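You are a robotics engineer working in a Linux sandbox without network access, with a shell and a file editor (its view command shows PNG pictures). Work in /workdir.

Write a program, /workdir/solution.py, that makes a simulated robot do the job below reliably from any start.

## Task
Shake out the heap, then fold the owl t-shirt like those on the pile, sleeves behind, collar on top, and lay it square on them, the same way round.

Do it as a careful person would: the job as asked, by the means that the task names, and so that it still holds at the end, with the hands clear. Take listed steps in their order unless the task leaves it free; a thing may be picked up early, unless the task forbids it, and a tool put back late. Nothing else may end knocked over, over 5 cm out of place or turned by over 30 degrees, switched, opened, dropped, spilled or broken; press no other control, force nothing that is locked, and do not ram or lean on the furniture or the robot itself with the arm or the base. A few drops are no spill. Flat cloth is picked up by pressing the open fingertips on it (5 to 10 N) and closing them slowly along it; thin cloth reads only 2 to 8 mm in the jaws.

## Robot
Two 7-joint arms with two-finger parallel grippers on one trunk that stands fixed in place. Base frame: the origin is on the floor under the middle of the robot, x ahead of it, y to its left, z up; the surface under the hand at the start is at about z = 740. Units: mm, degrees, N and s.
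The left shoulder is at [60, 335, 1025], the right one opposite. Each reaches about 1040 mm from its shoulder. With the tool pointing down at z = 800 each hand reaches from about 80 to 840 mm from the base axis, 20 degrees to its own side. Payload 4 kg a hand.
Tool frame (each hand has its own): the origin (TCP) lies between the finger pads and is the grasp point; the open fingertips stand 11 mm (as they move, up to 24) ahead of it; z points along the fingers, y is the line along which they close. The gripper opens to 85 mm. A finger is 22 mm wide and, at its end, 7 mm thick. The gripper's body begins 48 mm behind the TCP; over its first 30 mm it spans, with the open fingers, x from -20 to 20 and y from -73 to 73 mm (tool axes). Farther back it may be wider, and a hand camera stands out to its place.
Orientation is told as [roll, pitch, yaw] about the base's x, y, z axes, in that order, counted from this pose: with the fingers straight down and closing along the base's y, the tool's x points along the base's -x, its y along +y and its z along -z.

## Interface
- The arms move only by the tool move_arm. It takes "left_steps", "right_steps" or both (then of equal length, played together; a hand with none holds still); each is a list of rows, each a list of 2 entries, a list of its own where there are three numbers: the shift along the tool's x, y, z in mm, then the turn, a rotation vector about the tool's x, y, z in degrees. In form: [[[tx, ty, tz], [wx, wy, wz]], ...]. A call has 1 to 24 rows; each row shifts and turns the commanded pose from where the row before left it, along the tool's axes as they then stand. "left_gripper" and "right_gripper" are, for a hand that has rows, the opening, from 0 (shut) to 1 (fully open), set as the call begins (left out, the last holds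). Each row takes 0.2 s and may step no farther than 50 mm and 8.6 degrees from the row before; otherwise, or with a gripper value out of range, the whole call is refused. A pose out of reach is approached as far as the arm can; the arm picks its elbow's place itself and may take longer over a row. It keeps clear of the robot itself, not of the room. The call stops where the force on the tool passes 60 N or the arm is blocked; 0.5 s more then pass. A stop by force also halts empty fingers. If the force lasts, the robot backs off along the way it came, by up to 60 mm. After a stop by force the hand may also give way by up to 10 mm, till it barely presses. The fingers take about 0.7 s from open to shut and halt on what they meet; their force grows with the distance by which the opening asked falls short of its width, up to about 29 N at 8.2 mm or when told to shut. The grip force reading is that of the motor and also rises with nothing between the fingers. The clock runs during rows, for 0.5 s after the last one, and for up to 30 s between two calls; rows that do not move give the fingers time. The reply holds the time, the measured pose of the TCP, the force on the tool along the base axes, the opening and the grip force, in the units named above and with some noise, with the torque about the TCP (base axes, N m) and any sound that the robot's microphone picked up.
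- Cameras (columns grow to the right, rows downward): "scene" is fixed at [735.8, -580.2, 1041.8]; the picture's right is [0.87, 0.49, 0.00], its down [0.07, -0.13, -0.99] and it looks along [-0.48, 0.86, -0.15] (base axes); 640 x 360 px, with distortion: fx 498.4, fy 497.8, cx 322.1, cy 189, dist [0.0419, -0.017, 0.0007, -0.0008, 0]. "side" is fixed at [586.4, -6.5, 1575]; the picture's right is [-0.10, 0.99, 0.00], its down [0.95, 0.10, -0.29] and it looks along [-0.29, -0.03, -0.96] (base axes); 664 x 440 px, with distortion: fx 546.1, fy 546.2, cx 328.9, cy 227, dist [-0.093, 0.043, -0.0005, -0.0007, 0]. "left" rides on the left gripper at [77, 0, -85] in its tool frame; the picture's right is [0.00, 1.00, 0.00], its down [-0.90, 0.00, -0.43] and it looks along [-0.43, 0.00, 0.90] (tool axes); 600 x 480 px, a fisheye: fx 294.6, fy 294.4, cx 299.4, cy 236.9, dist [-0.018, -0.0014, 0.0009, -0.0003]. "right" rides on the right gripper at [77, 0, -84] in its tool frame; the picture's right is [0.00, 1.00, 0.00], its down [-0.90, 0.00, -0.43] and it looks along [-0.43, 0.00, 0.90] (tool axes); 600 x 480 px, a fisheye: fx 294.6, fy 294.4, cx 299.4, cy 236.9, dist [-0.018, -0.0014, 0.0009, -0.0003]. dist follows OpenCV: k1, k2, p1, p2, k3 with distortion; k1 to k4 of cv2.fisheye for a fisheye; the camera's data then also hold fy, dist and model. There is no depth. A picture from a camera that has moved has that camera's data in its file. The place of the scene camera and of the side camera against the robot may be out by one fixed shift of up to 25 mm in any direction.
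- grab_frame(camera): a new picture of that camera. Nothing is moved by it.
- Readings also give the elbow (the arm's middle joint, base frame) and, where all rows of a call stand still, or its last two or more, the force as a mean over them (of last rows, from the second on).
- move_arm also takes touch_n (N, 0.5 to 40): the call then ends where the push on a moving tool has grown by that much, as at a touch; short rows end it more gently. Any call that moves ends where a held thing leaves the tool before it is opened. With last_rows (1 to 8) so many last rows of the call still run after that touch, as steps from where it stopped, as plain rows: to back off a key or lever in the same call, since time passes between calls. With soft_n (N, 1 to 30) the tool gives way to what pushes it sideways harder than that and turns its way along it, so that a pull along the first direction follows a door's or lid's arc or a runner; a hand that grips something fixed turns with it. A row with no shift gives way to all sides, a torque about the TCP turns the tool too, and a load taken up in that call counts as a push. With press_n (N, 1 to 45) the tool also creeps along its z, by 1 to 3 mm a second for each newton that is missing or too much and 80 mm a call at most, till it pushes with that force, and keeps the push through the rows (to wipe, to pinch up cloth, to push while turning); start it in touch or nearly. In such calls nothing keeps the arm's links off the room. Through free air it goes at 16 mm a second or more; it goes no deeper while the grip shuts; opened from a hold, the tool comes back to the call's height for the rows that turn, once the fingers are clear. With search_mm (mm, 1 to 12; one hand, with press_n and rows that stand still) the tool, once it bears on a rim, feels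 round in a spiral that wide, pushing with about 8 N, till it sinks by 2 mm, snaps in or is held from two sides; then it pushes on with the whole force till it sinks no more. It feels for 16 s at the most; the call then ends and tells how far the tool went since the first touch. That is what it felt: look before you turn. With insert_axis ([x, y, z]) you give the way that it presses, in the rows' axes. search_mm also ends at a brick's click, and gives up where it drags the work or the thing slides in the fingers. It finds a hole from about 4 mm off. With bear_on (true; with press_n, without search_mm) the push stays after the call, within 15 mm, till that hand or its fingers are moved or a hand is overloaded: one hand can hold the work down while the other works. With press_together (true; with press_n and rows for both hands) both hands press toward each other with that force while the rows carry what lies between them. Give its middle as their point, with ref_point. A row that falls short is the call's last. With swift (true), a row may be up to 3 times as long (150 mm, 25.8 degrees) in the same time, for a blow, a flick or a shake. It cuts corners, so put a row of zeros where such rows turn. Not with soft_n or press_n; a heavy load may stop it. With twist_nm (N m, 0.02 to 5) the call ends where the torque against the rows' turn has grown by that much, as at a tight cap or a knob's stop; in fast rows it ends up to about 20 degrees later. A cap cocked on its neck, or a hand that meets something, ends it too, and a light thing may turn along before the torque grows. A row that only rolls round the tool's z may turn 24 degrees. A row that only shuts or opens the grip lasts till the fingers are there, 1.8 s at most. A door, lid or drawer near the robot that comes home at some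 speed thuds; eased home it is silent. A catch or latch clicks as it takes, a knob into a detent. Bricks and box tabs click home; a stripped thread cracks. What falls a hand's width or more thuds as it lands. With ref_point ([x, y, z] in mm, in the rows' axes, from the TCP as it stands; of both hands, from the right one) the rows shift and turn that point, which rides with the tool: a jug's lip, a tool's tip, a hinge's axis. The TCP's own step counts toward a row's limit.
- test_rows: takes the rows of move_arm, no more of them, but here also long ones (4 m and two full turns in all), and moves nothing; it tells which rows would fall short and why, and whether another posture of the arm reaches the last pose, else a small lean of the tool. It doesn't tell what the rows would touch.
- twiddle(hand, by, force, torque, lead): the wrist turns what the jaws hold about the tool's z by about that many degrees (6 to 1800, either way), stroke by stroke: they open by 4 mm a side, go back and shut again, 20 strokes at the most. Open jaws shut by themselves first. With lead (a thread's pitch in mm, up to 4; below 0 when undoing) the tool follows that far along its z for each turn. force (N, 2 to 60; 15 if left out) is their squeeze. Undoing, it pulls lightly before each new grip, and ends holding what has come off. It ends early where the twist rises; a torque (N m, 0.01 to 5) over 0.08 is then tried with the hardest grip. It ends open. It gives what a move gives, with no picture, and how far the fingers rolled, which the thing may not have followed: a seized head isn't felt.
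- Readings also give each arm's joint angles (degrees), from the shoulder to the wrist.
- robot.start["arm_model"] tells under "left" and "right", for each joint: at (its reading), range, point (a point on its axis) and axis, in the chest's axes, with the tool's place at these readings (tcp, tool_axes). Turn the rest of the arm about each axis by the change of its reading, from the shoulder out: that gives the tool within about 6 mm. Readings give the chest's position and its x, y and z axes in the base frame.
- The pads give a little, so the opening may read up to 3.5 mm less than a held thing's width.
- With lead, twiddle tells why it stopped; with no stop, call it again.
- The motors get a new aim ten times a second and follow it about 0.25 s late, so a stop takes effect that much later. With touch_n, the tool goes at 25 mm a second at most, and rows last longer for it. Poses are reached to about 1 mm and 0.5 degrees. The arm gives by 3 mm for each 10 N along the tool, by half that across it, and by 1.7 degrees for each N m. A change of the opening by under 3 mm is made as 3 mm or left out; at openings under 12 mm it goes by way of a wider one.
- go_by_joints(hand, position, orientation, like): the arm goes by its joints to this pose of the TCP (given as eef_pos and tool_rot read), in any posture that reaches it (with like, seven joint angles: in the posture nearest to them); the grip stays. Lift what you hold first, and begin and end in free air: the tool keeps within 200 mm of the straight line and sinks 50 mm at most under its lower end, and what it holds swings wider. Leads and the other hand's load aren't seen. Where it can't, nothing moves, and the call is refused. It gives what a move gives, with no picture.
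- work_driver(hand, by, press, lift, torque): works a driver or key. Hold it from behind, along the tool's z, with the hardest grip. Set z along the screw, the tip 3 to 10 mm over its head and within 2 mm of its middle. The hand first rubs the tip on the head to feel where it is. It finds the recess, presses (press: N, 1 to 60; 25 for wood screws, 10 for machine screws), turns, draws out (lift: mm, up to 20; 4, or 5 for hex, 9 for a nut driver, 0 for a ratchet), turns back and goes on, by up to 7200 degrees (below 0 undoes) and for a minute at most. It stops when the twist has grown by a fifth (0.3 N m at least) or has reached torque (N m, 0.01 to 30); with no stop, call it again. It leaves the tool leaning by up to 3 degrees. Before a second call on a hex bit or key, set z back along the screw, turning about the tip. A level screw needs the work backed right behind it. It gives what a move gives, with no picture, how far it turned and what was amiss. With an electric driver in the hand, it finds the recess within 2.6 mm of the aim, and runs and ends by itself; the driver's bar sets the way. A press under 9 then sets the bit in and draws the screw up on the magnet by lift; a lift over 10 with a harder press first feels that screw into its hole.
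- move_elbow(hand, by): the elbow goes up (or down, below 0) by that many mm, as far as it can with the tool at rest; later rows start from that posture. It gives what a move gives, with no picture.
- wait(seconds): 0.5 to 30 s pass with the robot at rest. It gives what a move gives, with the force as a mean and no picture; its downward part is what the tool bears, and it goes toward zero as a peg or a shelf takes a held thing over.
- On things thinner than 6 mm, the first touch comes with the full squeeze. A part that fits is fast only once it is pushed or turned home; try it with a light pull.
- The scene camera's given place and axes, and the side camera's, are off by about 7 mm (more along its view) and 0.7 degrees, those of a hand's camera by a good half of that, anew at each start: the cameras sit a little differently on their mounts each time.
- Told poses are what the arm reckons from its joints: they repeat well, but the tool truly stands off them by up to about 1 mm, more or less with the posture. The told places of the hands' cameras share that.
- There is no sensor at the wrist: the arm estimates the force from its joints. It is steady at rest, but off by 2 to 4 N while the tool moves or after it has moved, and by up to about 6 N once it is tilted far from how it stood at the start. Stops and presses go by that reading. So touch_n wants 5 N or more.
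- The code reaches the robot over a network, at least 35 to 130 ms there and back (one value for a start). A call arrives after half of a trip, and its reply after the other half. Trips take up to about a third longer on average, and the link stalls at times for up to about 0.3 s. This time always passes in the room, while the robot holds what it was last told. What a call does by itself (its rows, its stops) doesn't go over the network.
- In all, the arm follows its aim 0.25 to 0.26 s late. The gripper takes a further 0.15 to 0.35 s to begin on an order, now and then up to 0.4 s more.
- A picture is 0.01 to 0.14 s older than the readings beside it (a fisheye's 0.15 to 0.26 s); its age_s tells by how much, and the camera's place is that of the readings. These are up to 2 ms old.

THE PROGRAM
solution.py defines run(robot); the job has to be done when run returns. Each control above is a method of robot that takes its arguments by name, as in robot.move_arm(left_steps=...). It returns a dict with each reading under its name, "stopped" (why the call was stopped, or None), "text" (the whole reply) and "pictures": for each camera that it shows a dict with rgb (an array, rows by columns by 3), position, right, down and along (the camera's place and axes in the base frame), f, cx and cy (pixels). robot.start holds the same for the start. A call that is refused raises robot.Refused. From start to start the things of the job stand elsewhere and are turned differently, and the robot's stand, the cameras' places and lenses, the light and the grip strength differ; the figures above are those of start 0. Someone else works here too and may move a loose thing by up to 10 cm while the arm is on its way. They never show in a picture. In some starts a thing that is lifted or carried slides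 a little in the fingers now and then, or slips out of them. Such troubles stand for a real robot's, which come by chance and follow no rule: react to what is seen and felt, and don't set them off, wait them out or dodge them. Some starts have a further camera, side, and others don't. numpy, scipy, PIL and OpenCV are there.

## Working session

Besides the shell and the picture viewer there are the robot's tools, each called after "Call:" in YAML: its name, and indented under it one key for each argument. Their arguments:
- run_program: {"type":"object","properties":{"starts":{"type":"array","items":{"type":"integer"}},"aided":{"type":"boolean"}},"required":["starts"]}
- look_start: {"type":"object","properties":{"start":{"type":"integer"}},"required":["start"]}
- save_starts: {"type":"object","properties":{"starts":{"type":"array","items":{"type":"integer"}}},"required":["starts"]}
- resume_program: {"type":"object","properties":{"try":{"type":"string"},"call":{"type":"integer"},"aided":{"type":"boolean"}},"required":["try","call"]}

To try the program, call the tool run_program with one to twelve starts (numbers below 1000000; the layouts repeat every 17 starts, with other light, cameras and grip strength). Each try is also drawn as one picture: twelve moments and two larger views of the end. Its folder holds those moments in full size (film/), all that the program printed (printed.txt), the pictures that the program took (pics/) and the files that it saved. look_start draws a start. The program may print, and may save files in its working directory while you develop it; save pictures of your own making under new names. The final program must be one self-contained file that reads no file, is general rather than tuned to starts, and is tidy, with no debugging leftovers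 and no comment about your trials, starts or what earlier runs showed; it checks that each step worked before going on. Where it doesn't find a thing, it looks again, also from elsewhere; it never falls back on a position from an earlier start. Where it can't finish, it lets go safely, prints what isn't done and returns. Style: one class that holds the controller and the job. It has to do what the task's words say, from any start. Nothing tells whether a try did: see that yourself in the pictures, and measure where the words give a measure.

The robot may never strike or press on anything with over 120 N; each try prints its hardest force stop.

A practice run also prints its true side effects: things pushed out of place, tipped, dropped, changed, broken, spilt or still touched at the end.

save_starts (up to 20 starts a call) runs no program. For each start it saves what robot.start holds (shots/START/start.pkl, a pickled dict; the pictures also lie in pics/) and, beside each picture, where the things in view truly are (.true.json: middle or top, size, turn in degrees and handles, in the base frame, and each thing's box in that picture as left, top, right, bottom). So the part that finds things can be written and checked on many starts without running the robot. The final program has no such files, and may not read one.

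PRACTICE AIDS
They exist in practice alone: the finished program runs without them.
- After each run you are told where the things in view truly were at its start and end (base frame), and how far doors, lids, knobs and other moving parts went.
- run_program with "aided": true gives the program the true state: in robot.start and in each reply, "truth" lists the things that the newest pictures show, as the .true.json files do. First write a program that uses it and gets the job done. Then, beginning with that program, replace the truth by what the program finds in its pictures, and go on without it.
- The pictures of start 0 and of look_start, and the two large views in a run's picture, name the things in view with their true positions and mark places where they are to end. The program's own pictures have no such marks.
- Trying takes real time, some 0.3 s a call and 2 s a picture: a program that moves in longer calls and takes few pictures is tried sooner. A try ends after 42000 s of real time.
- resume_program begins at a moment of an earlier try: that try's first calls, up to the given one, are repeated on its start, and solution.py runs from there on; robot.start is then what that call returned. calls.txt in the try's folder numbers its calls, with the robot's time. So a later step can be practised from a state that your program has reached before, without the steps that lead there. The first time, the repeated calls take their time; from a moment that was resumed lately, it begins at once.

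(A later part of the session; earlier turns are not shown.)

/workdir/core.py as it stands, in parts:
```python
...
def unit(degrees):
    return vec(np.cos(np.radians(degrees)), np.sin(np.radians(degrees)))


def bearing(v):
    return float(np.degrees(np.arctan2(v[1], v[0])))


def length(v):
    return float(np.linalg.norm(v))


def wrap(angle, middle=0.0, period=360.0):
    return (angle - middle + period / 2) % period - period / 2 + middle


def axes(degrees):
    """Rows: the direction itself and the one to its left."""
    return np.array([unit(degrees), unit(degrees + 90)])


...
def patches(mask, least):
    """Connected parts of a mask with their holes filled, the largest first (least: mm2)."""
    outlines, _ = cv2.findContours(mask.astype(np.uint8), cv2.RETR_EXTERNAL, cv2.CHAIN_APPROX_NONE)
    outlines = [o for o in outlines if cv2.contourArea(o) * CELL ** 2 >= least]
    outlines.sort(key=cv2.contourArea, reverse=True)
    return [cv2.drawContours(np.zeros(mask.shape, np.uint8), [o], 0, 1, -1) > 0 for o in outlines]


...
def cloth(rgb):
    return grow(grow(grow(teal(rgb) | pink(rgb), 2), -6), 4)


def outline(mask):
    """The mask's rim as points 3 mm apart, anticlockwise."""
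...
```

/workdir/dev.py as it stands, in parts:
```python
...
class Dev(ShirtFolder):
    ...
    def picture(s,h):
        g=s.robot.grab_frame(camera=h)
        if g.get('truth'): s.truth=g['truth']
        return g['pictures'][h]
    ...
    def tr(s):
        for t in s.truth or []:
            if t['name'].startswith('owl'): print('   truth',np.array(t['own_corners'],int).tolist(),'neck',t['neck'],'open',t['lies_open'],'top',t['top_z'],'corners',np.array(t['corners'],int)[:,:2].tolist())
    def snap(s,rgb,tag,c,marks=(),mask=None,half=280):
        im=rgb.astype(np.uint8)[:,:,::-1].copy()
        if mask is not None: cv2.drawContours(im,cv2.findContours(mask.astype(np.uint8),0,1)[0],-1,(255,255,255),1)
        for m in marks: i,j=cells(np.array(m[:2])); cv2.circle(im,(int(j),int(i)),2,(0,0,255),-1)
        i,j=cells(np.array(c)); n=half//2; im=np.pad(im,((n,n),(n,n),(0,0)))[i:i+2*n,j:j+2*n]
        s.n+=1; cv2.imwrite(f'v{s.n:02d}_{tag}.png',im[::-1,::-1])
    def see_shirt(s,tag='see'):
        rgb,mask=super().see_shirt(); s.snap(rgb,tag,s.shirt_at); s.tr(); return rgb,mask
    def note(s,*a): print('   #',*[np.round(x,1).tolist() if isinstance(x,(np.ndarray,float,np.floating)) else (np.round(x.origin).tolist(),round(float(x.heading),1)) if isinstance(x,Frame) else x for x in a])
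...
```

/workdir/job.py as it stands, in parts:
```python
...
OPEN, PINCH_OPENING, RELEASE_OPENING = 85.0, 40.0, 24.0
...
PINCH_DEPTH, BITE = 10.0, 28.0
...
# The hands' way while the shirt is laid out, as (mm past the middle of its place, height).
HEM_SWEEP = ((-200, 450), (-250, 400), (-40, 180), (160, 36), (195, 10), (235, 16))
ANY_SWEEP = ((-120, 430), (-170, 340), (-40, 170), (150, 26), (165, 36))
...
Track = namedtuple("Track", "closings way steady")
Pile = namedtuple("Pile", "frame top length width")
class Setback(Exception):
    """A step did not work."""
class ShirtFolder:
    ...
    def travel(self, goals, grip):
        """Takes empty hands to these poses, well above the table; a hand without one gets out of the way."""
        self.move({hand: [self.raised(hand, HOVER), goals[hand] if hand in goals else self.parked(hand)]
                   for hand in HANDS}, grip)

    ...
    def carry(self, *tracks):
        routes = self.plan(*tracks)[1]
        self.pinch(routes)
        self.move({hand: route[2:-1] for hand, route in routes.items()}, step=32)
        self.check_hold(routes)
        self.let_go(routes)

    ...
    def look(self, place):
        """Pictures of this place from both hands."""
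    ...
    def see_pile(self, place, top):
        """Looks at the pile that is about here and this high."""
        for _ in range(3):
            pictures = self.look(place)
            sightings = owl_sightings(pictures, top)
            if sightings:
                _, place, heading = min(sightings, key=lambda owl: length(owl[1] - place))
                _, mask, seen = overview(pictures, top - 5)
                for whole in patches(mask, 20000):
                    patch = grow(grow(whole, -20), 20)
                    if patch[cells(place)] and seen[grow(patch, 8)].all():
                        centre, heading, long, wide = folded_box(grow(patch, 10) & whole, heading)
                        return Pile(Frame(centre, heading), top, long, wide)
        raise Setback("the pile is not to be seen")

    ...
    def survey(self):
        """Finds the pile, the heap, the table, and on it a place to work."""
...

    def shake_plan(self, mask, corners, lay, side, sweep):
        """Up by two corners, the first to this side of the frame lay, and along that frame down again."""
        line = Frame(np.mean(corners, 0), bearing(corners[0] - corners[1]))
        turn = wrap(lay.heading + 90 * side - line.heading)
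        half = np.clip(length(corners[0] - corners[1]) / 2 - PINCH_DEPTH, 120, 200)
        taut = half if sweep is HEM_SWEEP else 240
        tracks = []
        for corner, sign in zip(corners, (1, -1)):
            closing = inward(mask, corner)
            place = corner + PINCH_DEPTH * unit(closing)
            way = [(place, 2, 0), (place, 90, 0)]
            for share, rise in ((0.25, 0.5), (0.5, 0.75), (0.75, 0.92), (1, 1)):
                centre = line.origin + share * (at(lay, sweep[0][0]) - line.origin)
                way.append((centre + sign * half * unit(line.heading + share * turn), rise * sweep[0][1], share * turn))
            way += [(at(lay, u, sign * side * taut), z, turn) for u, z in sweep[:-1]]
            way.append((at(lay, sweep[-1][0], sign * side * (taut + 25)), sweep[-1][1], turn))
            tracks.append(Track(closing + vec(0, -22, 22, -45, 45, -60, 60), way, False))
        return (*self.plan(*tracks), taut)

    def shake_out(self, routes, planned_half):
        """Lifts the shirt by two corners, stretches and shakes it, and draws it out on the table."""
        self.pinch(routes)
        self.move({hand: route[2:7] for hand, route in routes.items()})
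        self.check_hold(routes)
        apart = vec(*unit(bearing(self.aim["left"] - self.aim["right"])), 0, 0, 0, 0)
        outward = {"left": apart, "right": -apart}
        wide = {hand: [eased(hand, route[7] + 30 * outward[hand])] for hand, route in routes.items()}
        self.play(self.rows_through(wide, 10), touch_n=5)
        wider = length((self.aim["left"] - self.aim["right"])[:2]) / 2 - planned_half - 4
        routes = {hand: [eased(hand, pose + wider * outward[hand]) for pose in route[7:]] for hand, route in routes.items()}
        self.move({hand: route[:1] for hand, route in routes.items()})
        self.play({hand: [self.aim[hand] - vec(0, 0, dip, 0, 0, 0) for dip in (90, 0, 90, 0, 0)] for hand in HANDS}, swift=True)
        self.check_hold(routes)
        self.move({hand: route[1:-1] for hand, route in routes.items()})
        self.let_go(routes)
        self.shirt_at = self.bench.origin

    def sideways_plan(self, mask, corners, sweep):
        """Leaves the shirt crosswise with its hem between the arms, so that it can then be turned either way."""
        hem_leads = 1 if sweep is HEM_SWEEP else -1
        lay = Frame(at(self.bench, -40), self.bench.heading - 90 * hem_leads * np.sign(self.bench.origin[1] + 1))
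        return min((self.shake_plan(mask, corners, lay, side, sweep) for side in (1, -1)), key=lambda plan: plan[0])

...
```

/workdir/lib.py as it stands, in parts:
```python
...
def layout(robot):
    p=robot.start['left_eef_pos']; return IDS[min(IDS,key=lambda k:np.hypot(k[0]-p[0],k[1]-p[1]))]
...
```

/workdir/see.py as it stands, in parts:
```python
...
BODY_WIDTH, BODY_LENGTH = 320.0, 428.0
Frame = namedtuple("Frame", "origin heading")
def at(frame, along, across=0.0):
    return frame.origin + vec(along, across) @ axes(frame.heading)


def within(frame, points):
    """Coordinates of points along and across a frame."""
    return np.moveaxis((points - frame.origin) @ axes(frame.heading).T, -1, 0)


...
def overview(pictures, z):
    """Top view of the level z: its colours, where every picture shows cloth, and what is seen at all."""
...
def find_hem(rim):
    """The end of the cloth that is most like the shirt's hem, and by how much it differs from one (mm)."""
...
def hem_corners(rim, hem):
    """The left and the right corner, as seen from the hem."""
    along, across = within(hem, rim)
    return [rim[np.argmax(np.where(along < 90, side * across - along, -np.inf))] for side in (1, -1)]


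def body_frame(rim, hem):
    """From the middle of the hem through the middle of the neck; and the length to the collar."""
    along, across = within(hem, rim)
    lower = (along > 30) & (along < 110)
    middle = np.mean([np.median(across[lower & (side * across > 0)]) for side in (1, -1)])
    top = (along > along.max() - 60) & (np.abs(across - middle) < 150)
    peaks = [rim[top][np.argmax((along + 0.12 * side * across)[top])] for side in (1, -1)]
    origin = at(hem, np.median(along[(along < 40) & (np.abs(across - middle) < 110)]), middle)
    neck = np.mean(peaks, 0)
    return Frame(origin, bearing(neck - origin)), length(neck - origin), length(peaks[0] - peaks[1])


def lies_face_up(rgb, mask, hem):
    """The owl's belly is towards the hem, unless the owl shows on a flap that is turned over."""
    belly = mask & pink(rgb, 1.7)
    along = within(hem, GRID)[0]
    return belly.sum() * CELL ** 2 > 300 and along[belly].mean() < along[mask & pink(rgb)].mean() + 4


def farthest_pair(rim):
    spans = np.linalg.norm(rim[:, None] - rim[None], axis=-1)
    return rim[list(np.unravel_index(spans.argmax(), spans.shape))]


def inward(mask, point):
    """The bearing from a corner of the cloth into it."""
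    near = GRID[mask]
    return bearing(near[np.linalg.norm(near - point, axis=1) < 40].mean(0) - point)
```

View /workdir/view/a.png

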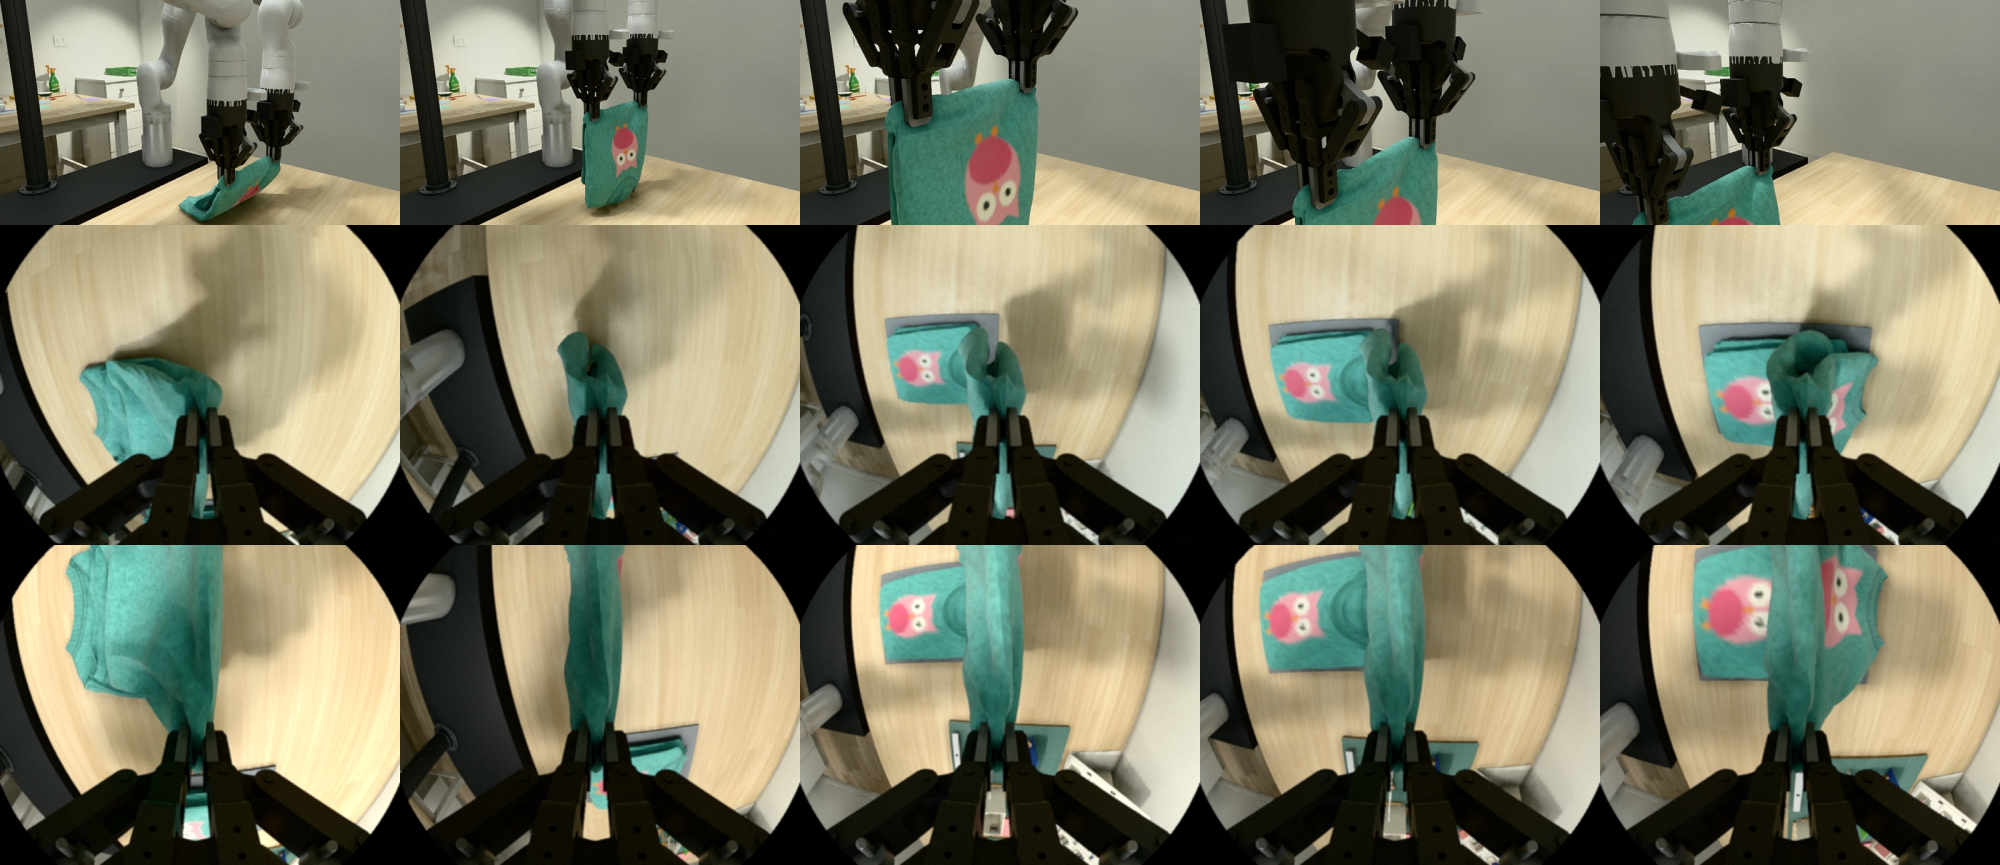

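```bash
cd /workdir && for i in 0 9 10; do grep -E 'fold_hem|plan' runs/008_start$i/printed.txt | grep -B1 -E 'fold_hem' | grep -v 'pinch>move' | cut -c1-190; echo; done; grep -h '# hem' runs/008_start{1,0,7,12}/printed.txt; grep -A14 packet runs/008_start1/printed.txt | grep -v 'pinch>move'| cut -c1-200; grep '^run>carry>' runs/008_start1/printed.txt | tail -4 | cut -c1-200
```

```text
   plan cost 64 cpu 0.2 {'right': [751, 11, 745, 75, 5, 17], 'left': [759, 121, 744, 277, 1, -10]}
run>fold_hem_up>carry>pinch t=147.8 real=1069 | r [751, 1, 744, 75, 4, 17] F[-0.5, -0.1, 1.9] w40.0 j6 66 e4 | l [757, 131, 743, 278, 1, -9] F[0.0, -0.1, 0.4] w40.5 j6 74 e3
fold_hem_up>carry>pinch>stay t=151.0 real=1099 | r [751, 3, 745, 75, 5, 17] F[-1.4, 0.7, 6.2] w2.4 j6 66 e5 | l [758, 131, 743, 278, 1, -9] F[-3.2, -0.3, 7.8] w3.5 j6 74 e5
run>fold_hem_up>carry>move t=154.4 real=1133 | r [514, 64, 765, 75, 5, 17] F[-1.2, -0.5, -0.2] w2.4 j6 32 e2 | l [540, 187, 765, 278, 1, -9] F[-0.7, -0.4, 0.3] w3.5 j6 39 e-0
fold_hem_up>carry>let_go>stay t=155.8 real=1146 | r [514, 65, 765, 75, 5, 17] F[-1.2, -0.5, 0.2] w24.0 j6 32 e1 | l [540, 187, 765, 278, 1, -9] F[-0.6, -0.4, 0.4] w23.5 j6 39 e-0
fold_hem_up>carry>let_go>move t=157.8 real=1159 | r [470, 77, 831, 75, 4, 17] F[-0.5, -0.1, -0.4] w24.4 j6 36 e2 | l [497, 197, 832, 278, 1, -9] F[0.4, 0.1, -0.3] w23.5 j6 44 e0

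   plan cost 86 cpu 0.2 {'right': [745, 60, 745, 243, 8, 16], 'left': [749, 140, 747, 265, -2, -28]}
run>fold_hem_up>carry>pinch t=200.1 real=1247 | r [749, 50, 745, 243, 8, 15] F[-0.8, -0.1, 3.3] w40.5 j6 61 e-0 | l [748, 151, 746, 265, -3, -27] F[-2.3, 1.6, 4.0] w40.0 j6 75 e-1
fold_hem_up>carry>pinch>stay t=203.2 real=1278 | r [749, 52, 746, 243, 8, 16] F[-0.8, 0.5, 6.3] w1.6 j6 60 e3 | l [749, 151, 747, 265, -3, -27] F[-2.6, 1.4, 7.9] w2.4 j6 75 e0
run>fold_hem_up>carry>move t=206.6 real=1310 | r [531, 163, 764, 242, 8, 15] F[-0.4, 1.1, 1.1] w1.6 j6 35 e0 | l [559, 247, 768, 265, -3, -27] F[-1.4, -0.3, 3.3] w2.4 j6 50 e-3
fold_hem_up>carry>let_go>stay t=208.3 real=1325 | r [531, 164, 765, 242, 8, 15] F[-0.4, 0.7, 0.5] w23.5 j6 35 e0 | l [559, 247, 768, 265, -3, -27] F[-1.5, -0.5, 2.9] w24.3 j6 50 e-3
fold_hem_up>carry>let_go>move t=210.3 real=1334 | r [491, 185, 830, 242, 8, 15] F[-0.3, 0.3, 0.3] w23.5 j6 41 e1 | l [519, 267, 834, 265, -3, -27] F[-0.5, 0.5, -0.3] w24.3 j6 55 e-3

   plan cost 43 cpu 0.2 {'right': [678, -14, 742, 94, 0, 0], 'left': [698, 87, 747, 274, 2, -28]}
run>fold_hem_up>carry>pinch t=147.2 real=1064 | r [678, -24, 743, 94, 0, -1] F[1.0, 0.4, 2.3] w40.3 j6 73 e4 | l [700, 99, 745, 275, 2, -27] F[0.1, 1.9, 3.9] w40.3 j6 56 e-0
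fold_hem_up>carry>pinch>stay t=149.6 real=1085 | r [678, -23, 744, 94, 0, 0] F[-1.5, -0.6, 6.8] w3.1 j6 73 e6 | l [700, 100, 745, 275, 2, -27] F[-1.1, 2.4, 6.4] w0.0 j6 56 e1

   # hem 7 ([589.0, 8.0], -102.0) True ([590.0, 8.0], -103.7) 295.6 262.4
   # hem 13 ([860.0, -91.0], -178.0) False ([859.0, -90.0], -175.5) 397.5 95.7
   # hem 8 ([492.0, -43.0], 100.0) False ([492.0, -44.0], 100.2) 276.0 296.6
   # hem 5 ([768.0, 55.0], -176.0) False ([769.0, 55.0], -176.2) 425.4 97.9
   # hem 8 ([550.0, -76.0], 94.0) False ([551.0, -77.0], 94.1) 275.7 296.2
   # hem 20 ([814.0, 46.0], -176.0) False ([813.0, 47.0], -174.8) 424.6 104.5
   # hem 10 ([505.0, 1.0], 80.0) False ([505.0, -1.0], 80.2) 281.4 292.5
   # hem 9 ([774.0, 62.0], -180.0) False ([774.0, 61.0], 179.2) 423.6 100.6
   # packet [593.4, -117.6] -187.9 249.7 240.6
   plan cost 764 cpu 0.3 {'right': [702, -233, 746, 240, 0, 0], 'left': [688, -56, 756, 82, -8, -59]}
carry>pinch>travel>move t=211.8 real=1266 | l [689, -53, 865, 82, -8, -59] F[0.1, -0.8, -1.9] w39.9 j6 68 e-16 | r [702, -235, 854, 240, 0, 0] F[2.3, 0.6, -0.6] w39.5 j6 77 e-5
run>carry>pinch t=215.6 real=1291 | r [703, -235, 746, 240, 0, 0] F[1.6, 2.2, 3.5] w39.9 j6 64 e-6 | l [688, -53, 755, 82, -8, -59] F[-0.9, 0.7, 1.8] w39.9 j6 64 e-17
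run>carry>pinch>stay t=218.6 real=1329 | r [703, -234, 746, 240, 0, 0] F[0.1, 1.3, 5.3] w4.6 j6 64 e-5 | l [688, -53, 754, 82, -8, -60] F[-0.4, 1.4, 2.3] w6.1 j6 64 e-17
run>carry>move t=229.4 real=1469 | r [432, -683, 804, 236, 0, 0] F[2.8, 0.5, -0.3] w4.2 j6 51 e-9 | l [507, -518, 817, 78, 0, -67] F[2.5, 1.0, -0.7] w5.3 j6 25 e-21
run>carry>let_go>stay t=230.8 real=1482 | r [432, -684, 803, 236, 0, 0] F[2.8, 0.3, -0.2] w23.9 j6 51 e-10 | l [507, -518, 818, 78, 0, -68] F[2.0, 1.9, -0.3] w23.9 j6 25 e-21
run>carry>let_go>move t=232.9 real=1493 | r [389, -674, 868, 236, 0, 0] F[1.9, 1.7, -1.0] w23.9 j6 56 e-8 | l [463, -509, 878, 78, -9, -61] F[0.5, 2.5, -0.3] w23.9 j6 37 e-8
run>look>travel>move t=237.7 real=1495 | l [435, -375, 1104, 180, 12, -32] F[1.0, 0.6, -1.5] w84.7 j6 70 e2 | r [429, -669, 1165, 180, 12, 8] F[2.0, -0.4, -0.3] w85.1 j6 108 e-9
run>look>stay t=238.5 real=1496 | l [435, -375, 1103, 180, 12, -32] F[1.0, 0.6, -1.5] w84.7 j6 70 e2 | r [429, -669, 1165, 180, 12, 8] F[2.1, -0.3, -0.2] w85.1 j6 108 e-9
   truth [[597, -559, 796], [497, -722, 742], [622, -719, 784], [589, -504, 767]] neck [696.0, -599.0, 756.0] open 0.45 top 829.0 corners [[410, -686], [655, -736], [716, -548], [497, -467]]

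run>carry>pinch>stay t=218.6 real=1329 | r [703, -234, 746, 240, 0, 0] F[0.1, 1.3, 5.3] w4.6 j6 64 e-5 | l [688, -53, 754, 82, -8, -60] F[-0.4, 1.4, 2.3] w6.1 j6 64 e-17
run>carry>move t=229.4 real=1469 | r [432, -683, 804, 236, 0, 0] F[2.8, 0.5, -0.3] w4.2 j6 51 e-9 | l [507, -518, 817, 78, 0, -67] F[2.5, 1.0, -0.7] w5.3 j6 25 e-21
run>carry>let_go>stay t=230.8 real=1482 | r [432, -684, 803, 236, 0, 0] F[2.8, 0.3, -0.2] w23.9 j6 51 e-10 | l [507, -518, 818, 78, 0, -68] F[2.0, 1.9, -0.3] w23.9 j6 25 e-21
run>carry>let_go>move t=232.9 real=1493 | r [389, -674, 868, 236, 0, 0] F[1.9, 1.7, -1.0] w23.9 j6 56 e-8 | l [463, -509, 878, 78, -9, -61] F[0.5, 2.5, -0.3] w23.9 j6 37 e-8
```

```bash
cd /workdir && python - <<'E'
s=open('see.py').read()
a=s.index('def body_frame'); b=s.index('def lies_face_up')
s=s[:a]+'''def find_collar(rim, frame):
    """The middle between the collar's two peaks at the frame's far end, or None if the collar does not lie open."""
    along, across = within(frame, rim)
    top = (along > along.max() - 60) & (np.abs(across) < 150)
    left, right = (rim[top][np.argmax((along + 0.2 * side * across)[top])] for side in (1, -1))
    neck = Frame((left + right) / 2, bearing(left - right) - 90)
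    dip, beside = within(neck, rim[top])
    dip = dip[np.abs(beside) < 15]
    return neck.origin if 75 < length(left - right) < 130 and len(dip) and dip.max() < -4 else None


def side_edges(rim, frame, stations):
    """How far the cloth reaches to the left and to the right of the frame at these places along it."""
    along, across = within(frame, rim)
    slices = [across[np.abs(along - u) < 7] for u in stations]
    return np.array([(s.max(), s.min()) if len(s) else (0, 0) for s in slices]).T


def centred(rim, frame, stations):
    """The frame, shifted and turned onto the line midway between the cloth's sides."""
    slope, offset = np.polyfit(stations, side_edges(rim, frame, stations).mean(0), 1)
    return Frame(at(frame, 0, offset), frame.heading + np.degrees(np.arctan(slope)))


'''+s[b:]
open('see.py','w').write(s)
s=open('job.py').read()
s=s.replace("(195, 10), (235, 16))","(195, 10), (217, 16))")
a=s.index('    def shake_plan('); b=s.index('    def shake_out(')
s=s[:a]+'''    def shake_plan(self, grips, lay, side, sweep):
        """Up by two grips (place, closings), the first to this side of the frame lay, and along that frame down again."""
        span = grips[0][0] - grips[1][0]
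        line = Frame(grips[1][0] + span / 2, bearing(span))
        turn = wrap(lay.heading + 90 * side - line.heading)
        half = np.clip(length(span) / 2 - 6, 110, 200)
        taut = half if sweep is HEM_SWEEP else 240
        tracks = []
        for (place, closings), sign in zip(grips, (1, -1)):
            way = [(place, 2, 0), (place, 90, 0)]
            for share, rise in ((0.25, 0.5), (0.5, 0.75), (0.75, 0.92), (1, 1)):
                centre = line.origin + share * (at(lay, sweep[0][0]) - line.origin)
                way.append((centre + sign * half * unit(line.heading + share * turn), rise * sweep[0][1], share * turn))
            way += [(at(lay, u, sign * side * taut), z, turn) for u, z in sweep[:-1]]
            way.append((at(lay, sweep[-1][0], sign * side * (taut + 32)), sweep[-1][1], turn))
            tracks.append(Track(closings, way, False))
        return (*self.plan(*tracks), taut)

'''+s[b:]
a=s.index('    def sideways_plan(')
s=s[:a]+'''    def sideways_plan(self, grips, sweep):
        """Leaves the shirt crosswise with its hem between the arms, so that it can then be turned either way."""
        sense = (-1 if sweep is HEM_SWEEP else 1) * np.sign(self.bench.origin[1] + 1)
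        plans = []
        for angle in (90, 115, 65):
            lay = Frame(at(self.bench, -40), self.bench.heading + sense * angle)
            plans += [self.shake_plan(grips, lay, side, sweep) for side in (1, -1)]
            best = min(plans, key=lambda plan: plan[0])
            if best[0] < 250:
                break
        return best

    def spread(self):
        """Shakes the shirt out till it lies flat on its front; gives its outline and its frame, which begins at the collar."""
        for _ in range(5):
            rgb, mask = self.see_shirt()
            rim = outline(mask)
            misfit, hem = find_hem(rim)
            if misfit > 45:
                closings = [inward(mask, corner) for corner in farthest_pair(rim)]
                grips = [(corner + PINCH_DEPTH * unit(closing), closing + vec(0, -22, 22, -45, 45, -60, 60))
                         for corner, closing in zip(farthest_pair(rim), closings)]
                plan = self.sideways_plan(grips, ANY_SWEEP)
            else:
                face_up, neck = lies_face_up(rgb, mask, hem), find_collar(rim, hem)
                self.note("hem", round(misfit), hem, face_up, neck, None if neck is None else length(neck - hem.origin))
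                if not face_up and neck is not None and length(neck - hem.origin) > BODY_LENGTH - 50:
                    body = Frame(neck, bearing(neck - at(centred(rim, hem, (50, 90, 130)), 90)))
                    if abs(wrap(body.heading - self.bench.heading + 180)) < 30:
                        return rim, body
                grips = [(corner + vec(12, -side * 8) @ axes(hem.heading), hem.heading - side * vec(90, 70, 50, 30, 10))
                         for corner, side in zip(hem_corners(rim, hem), (1, -1))]
                plan = self.shake_plan(grips, self.bench, 1 if face_up else -1, HEM_SWEEP)
                if plan[0] > 500:
                    plan = self.sideways_plan(grips, HEM_SWEEP)
            self.shake_out(*plan[1:])
        raise Setback("the shirt does not lie flat")

    def over(self, frame, start, end, closings, rise, landing):
        """The track that turns a flap over, from one point of the frame to another."""
        start, span = vec(*start), vec(*end) - start
        shares = (0, 0.12, 0.45, 0.8, 1, 1 + self.WIPE / length(span))
        heights = (2, 0.55 * rise, rise, 0.55 * rise + landing / 2, landing, landing + 10)
        way = [(at(frame, *(start + share * span)), height, 0) for share, height in zip(shares, heights)]
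        return Track(frame.heading + vec(*closings), way, True)
    WIPE = 32

    def side_track(self, rim, body, side, station, crease, shift, landing):
        """Turns this side's edge in, at a place along the body."""
        edge = np.max(side * side_edges(rim, body, [station]))
        return self.over(body, (station, side * (edge - PINCH_DEPTH)), (station + shift, side * (2 * crease - edge + BITE + 8)),
                         (90, 70, 110, 50, 130), max(0.8 * (edge - BITE - crease) + 8, landing + 15), landing)

    def end_grips(self, rim, frame, inset):
        """Pinch places, in the frame, at the end of a folded shape that lies behind it, and their closings."""
        along, across = within(frame, rim)
        left, right = side_edges(rim, frame, [along.min() + 40])[:, 0]
        half = max((left - right) / 2 - inset, 66)
        places = [(left + right) / 2 + side * half for side in (1, -1)]
        return [(vec(np.min(along[np.abs(across - v) < 6]) + 12, v), -side * vec(0, 22, 45, 68, 90))
                for v, side in zip(places, (1, -1))]

    def fold_hem_up(self, rim, strip):
        grips = self.end_grips(rim, strip, 26)
        half = (grips[0][0][1] - grips[1][0][1]) / 2
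        self.carry(*[self.over(strip, place, (-place[0] - 2 * self.pile.length - 32, side * half), closings, 150, 24)
                     for (place, closings), side in zip(grips, (1, -1))])

    def carry_tracks(self, rim, packet, face_up):
        """packet: its frame, which begins at the collar."""
        turn = wrap(self.pile.frame.heading - packet.heading + (0 if face_up else 180))
        grips = self.end_grips(rim, packet, self.INSET)
        hang = -np.mean([place[0] for place, _ in grips])
        top, tracks = self.pile.top - TABLE, []
        for (u, v), closings in grips:
            way = [(at(packet, u + share * hang, v), height, 0) for share, height in
                   ((0, 6), (0.15, 0.5 * hang), (0.6, hang + 10), (0.6, top + hang + 40))]
            way += [(at(self.pile.frame, u + hang / 2 + 6 + ahead, v if face_up else -v), top + height, turn) for ahead, height in
                    ((hang - 5, hang + 40), (hang - 5, hang + 5), (hang - 30, hang - 35), (0.5 * hang, 0.55 * hang), (30, 50), (0, 22), (-45, 26))]
            tracks.append(Track(packet.heading + closings, way, True))
        return tracks
    INSET = 22
'''
s=s.replace("return Pile(Frame(centre, heading), top, long, wide)","return Pile(Frame(centre, heading), top, long + 10, wide + 10)")
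open('job.py','w').write(s)
E
cat > solution.py <<'E'
import sys; sys.path.insert(0,'/workdir')
from dev import *
def run(robot):
    s=Dev(robot); L=layout(robot)
    V={1:'A',6:'A',11:'A',12:'A',4:'B',2:'B',14:'B',9:'B'}.get(L,'C')
    uh,ch,sh,cs,ss={'A':(22,88,0,94,20),'B':(60,88,0,94,12),'C':(22,94,-5,94,6)}[V]
    try:
        s.survey(); s.note('pile',*s.pile,'bench',s.bench)
        rim,body=s.spread()
        def widths(f): s.note('strip',*np.round(side_edges(rim,f,(-380,-300,-220,-140,-60))),find_collar(rim,f) is not None and within(f,find_collar(rim,f)))
        widths(body); u0=np.median(within(body,rim)[0][within(body,rim)[0]<within(body,rim)[0].min()+25])
        for sd in (-1,1):
            H=lambda:s.side_track(rim,body,sd,u0+uh,ch,sh,14); S=lambda:s.side_track(rim,body,sd,-112,cs,ss,20 if sd<0 else 30)
            if V=='C': s.carry(H(),S())
            else:
                s.carry(H()); rim=outline(s.see_shirt('half')[1]); s.carry(S())
            rim=outline(s.see_shirt('side')[1]); widths(body)
        strip=centred(rim,body,np.arange(-280,-50,20)); n=find_collar(rim,strip)
        if n is not None: strip=Frame(at(strip,within(strip,n)[0]),strip.heading)
        widths(strip)
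        s.fold_hem_up(rim,strip)
        rim=outline(s.see_shirt('H')[1])
        pk=Frame(at(strip,within(strip,rim)[0].max(),side_edges(rim,strip,np.arange(-190,-50,20)).mean()),strip.heading)
        s.note('packet',within(pk,rim)[0].min(),*np.round(side_edges(rim,pk,(-190,-140,-90,-50))),[g[0].round().tolist() for g in s.end_grips(rim,pk,s.INSET)])
        s.carry(*s.carry_tracks(rim,pk,False))
        pics=s.look(s.pile.frame.origin); rgb,mask,seen=overview(pics,s.pile.top+15)
        s.snap(rgb,'end',s.pile.frame.origin,[at(s.pile.frame,a*114,b*94) for a in (1,-1) for b in (1,-1)]); s.tr()
        s.picture('scene')
        if L in (0,4):
            s.travel({},OPEN); s.reading=robot.move_elbow(hand='right',by=-300); s.note(s.reading['text'][:200],s.reading['right_joint angles']); s.look(s.pile.frame.origin)
    except Setback as e:
        print('SETBACK',e); s.picture('scene')
    print('\n'*3+' '*3000)
E
cat > t11.py <<'E'
# collar finder on saved top views
from dev import *
import glob
for f in sorted(glob.glob('runs/00[78]*/v0[2-5]_see.png')):
    im=cv2.imread(f)[::-1,::-1,::-1].astype(np.float32); rgb=np.zeros(GRID.shape[:2]+(3,),np.float32); rgb[100:380,300:580]=im
    m=patches(cloth(rgb),8000)[0]; rim=outline(m); mis,hem=find_hem(rim); n=find_collar(rim,hem)
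    print(f[5:],round(mis),lies_face_up(rgb,m,hem),None if n is None else np.round(within(hem,n)),end=' | ')
E
python t11.py; echo; for i in 0 1 6 11; do python fake.py $i 2>&1 | grep -E 'plan|SETB|Error|#|line' | cut -c1-140 | tail -7; done; rm -f v0*.png
```

```text
007_start0/v02_see.png 7 False None | 007_start0/v03_see.png 12 False [430.   6.] | 007_start1/v02_see.png 8 False None | 007_start1/v03_see.png 7 False [434.  22.] | 007_start10/v02_see.png 9 False None | 007_start10/v03_see.png 6 False [427.   0.] | 007_start11/v02_see.png 10 False None | 007_start11/v03_see.png 15 False None | 007_start11/v04_see.png 12 False [425.  15.] | 007_start12/v02_see.png 16 False None | 007_start12/v03_see.png 11 True [383. -16.] | 007_start12/v04_see.png 10 False [408.  12.] | 007_start12/v05_see.png 12 False [426.   9.] | 007_start14/v02_see.png 9 False None | 007_start14/v03_see.png 9 False [431.  -4.] | 007_start16/v02_see.png 9 False None | 007_start16/v03_see.png 12 False [430.   6.] | 007_start2/v02_see.png 7 False None | 007_start2/v03_see.png 7 False [434.  -8.] | 007_start4/v02_see.png 7 True None | 007_start4/v03_see.png 9 False [395.   5.] | 007_start6/v02_see.png 11 False None | 007_start6/v03_see.png 16 False [420.  12.] | 007_start7/v02_see.png 9 False None | 007_start7/v03_see.png 8 False [434.  -6.] | 007_start9/v02_see.png 8 False None | 007_start9/v03_see.png 20 False [419.  17.] | 008_start0/v02_see.png 8 False None | 008_start0/v03_see.png 5 False [426.   2.] | 008_start1/v02_see.png 7 True None | 008_start1/v03_see.png 14 False [399.  16.] | 008_start10/v02_see.png 10 False None | 008_start10/v03_see.png 6 False [422.   6.] | 008_start11/v02_see.png 10 False None | 008_start11/v03_see.png 6 False [425.  17.] | 008_start12/v02_see.png 10 False None | 008_start12/v03_see.png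 10 False [427.  -8.] | 008_start14/v02_see.png 8 False None | 008_start14/v03_see.png 7 False [433.   9.] | 008_start16/v02_see.png 9 False None | 008_start16/v03_see.png 5 False None | 008_start2/v02_see.png 9 False None | 008_start2/v03_see.png 11 False [427.  -6.] | 008_start4/v02_see.png 25 True None | 008_start4/v03_see.png 15 False [393.  13.] | 008_start4/v04_see.png 32 False [375.  62.] | 008_start4/v05_see.png 57 False None | 008_start7/v02_see.png 8 False None | 008_start7/v03_see.png 18 False [427.   6.] | 008_start9/v02_see.png 12 False None | 008_start9/v03_see.png 7 False [422.  23.] | 
   # strip [94.0, 94.0, 94.0, 94.0, 94.0] [-94.0, -94.0, -94.0, -94.0, -94.0] [0.0, -0.6]
   plan cost 48 cpu 0.2 {'right': [752, -28, 746, 90, 0, 24], 'left': [752, 108, 744, 270, 0, -10]}
   # packet -226.0 [94.0, 94.0, 94.0, 94.0] [-94.0, -94.0, -94.0, -94.0] [[-214.0, 72.0], [-214.0, -72.0]]
   plan cost 53 cpu 0.3 {'right': [552, -32, 746, 90, 0, 0], 'left': [552, 112, 752, 90, 0, -34]}
  File "/workdir/fake.py", line 50, in <module>
  File "/workdir/solution.py", line 30, in run
AttributeError: 'R' object has no attribute 'move_elbow'
   plan cost 26 cpu 0.1 {'right': [842, -238, 746, 180, 20, 0]}
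   plan cost 0 cpu 0.1 {'right': [551, -288, 742, 180, 0, 0]}
   # strip [95.0, 95.0, 94.0, 94.0, 94.0] [-93.0, -93.0, -94.0, -94.0, -94.0] [0.3, -0.8]
   # strip [94.0, 94.0, 94.0, 94.0, 94.0] [-94.0, -94.0, -94.0, -94.0, -94.0] [0.0, -0.6]
   plan cost 120 cpu 0.2 {'right': [852, -158, 746, 225, 16, 16], 'left': [852, -22, 748, 135, 23, -23]}
   # packet -226.0 [94.0, 94.0, 94.0, 94.0] [-94.0, -94.0, -94.0, -94.0] [[-214.0, 72.0], [-214.0, -72.0]]
   plan cost 580 cpu 0.3 {'right': [652, -162, 746, 248, 0, 0], 'left': [652, -18, 756, 90, 0, -60]}
   plan cost 0 cpu 0.1 {'right': [762, -304, 742, 200, 0, 0]}
   plan cost 0 cpu 0.1 {'right': [505, -451, 742, 200, 0, 0]}
   # strip [94.0, 94.0, 94.0, 94.0, 94.0] [-94.0, -94.0, -94.0, -95.0, -94.0] [0.0, 0.0]
   # strip [94.0, 94.0, 94.0, 94.0, 94.0] [-94.0, -94.0, -94.0, -94.0, -94.0] [-0.0, 0.2]
   plan cost 38 cpu 0.2 {'right': [743, -225, 742, 110, 0, 0], 'left': [697, -97, 745, 110, 5, -13]}
   # packet -226.5 [94.0, 94.0, 94.0, 94.0] [-94.0, -94.0, -94.0, -94.0] [[-214.0, 72.0], [-214.0, -72.0]]
   plan cost 42 cpu 0.3 {'right': [557, -297, 747, 110, -1, 4], 'left': [507, -161, 748, 110, 3, -9]}
   plan cost 0 cpu 0.1 {'right': [652, -148, 742, 180, 0, 0]}
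   plan cost 0 cpu 0.1 {'left': [361, -198, 742, 180, 0, 0]}
   # strip [95.0, 95.0, 94.0, 94.0, 94.0] [-93.0, -93.0, -94.0, -94.0, -94.0] [0.3, -0.8]
   # strip [94.0, 94.0, 94.0, 94.0, 94.0] [-94.0, -94.0, -94.0, -94.0, -94.0] [-0.0, -0.6]
   plan cost 34 cpu 0.2 {'right': [662, -68, 742, 90, 0, 0], 'left': [662, 68, 742, 270, 0, 0]}
   # packet -226.0 [94.0, 94.0, 94.0, 94.0] [-94.0, -94.0, -94.0, -94.0] [[-214.0, 72.0], [-214.0, -72.0]]
   plan cost 77 cpu 0.3 {'right': [462, -72, 746, 90, 0, 0], 'left': [462, 72, 753, 112, 16, -39]}
```

```bash
cd /workdir && sed -i 's/2 \* self.pile.length - 32/2 * self.pile.length - 22/' job.py
```

```text
(no output)
```

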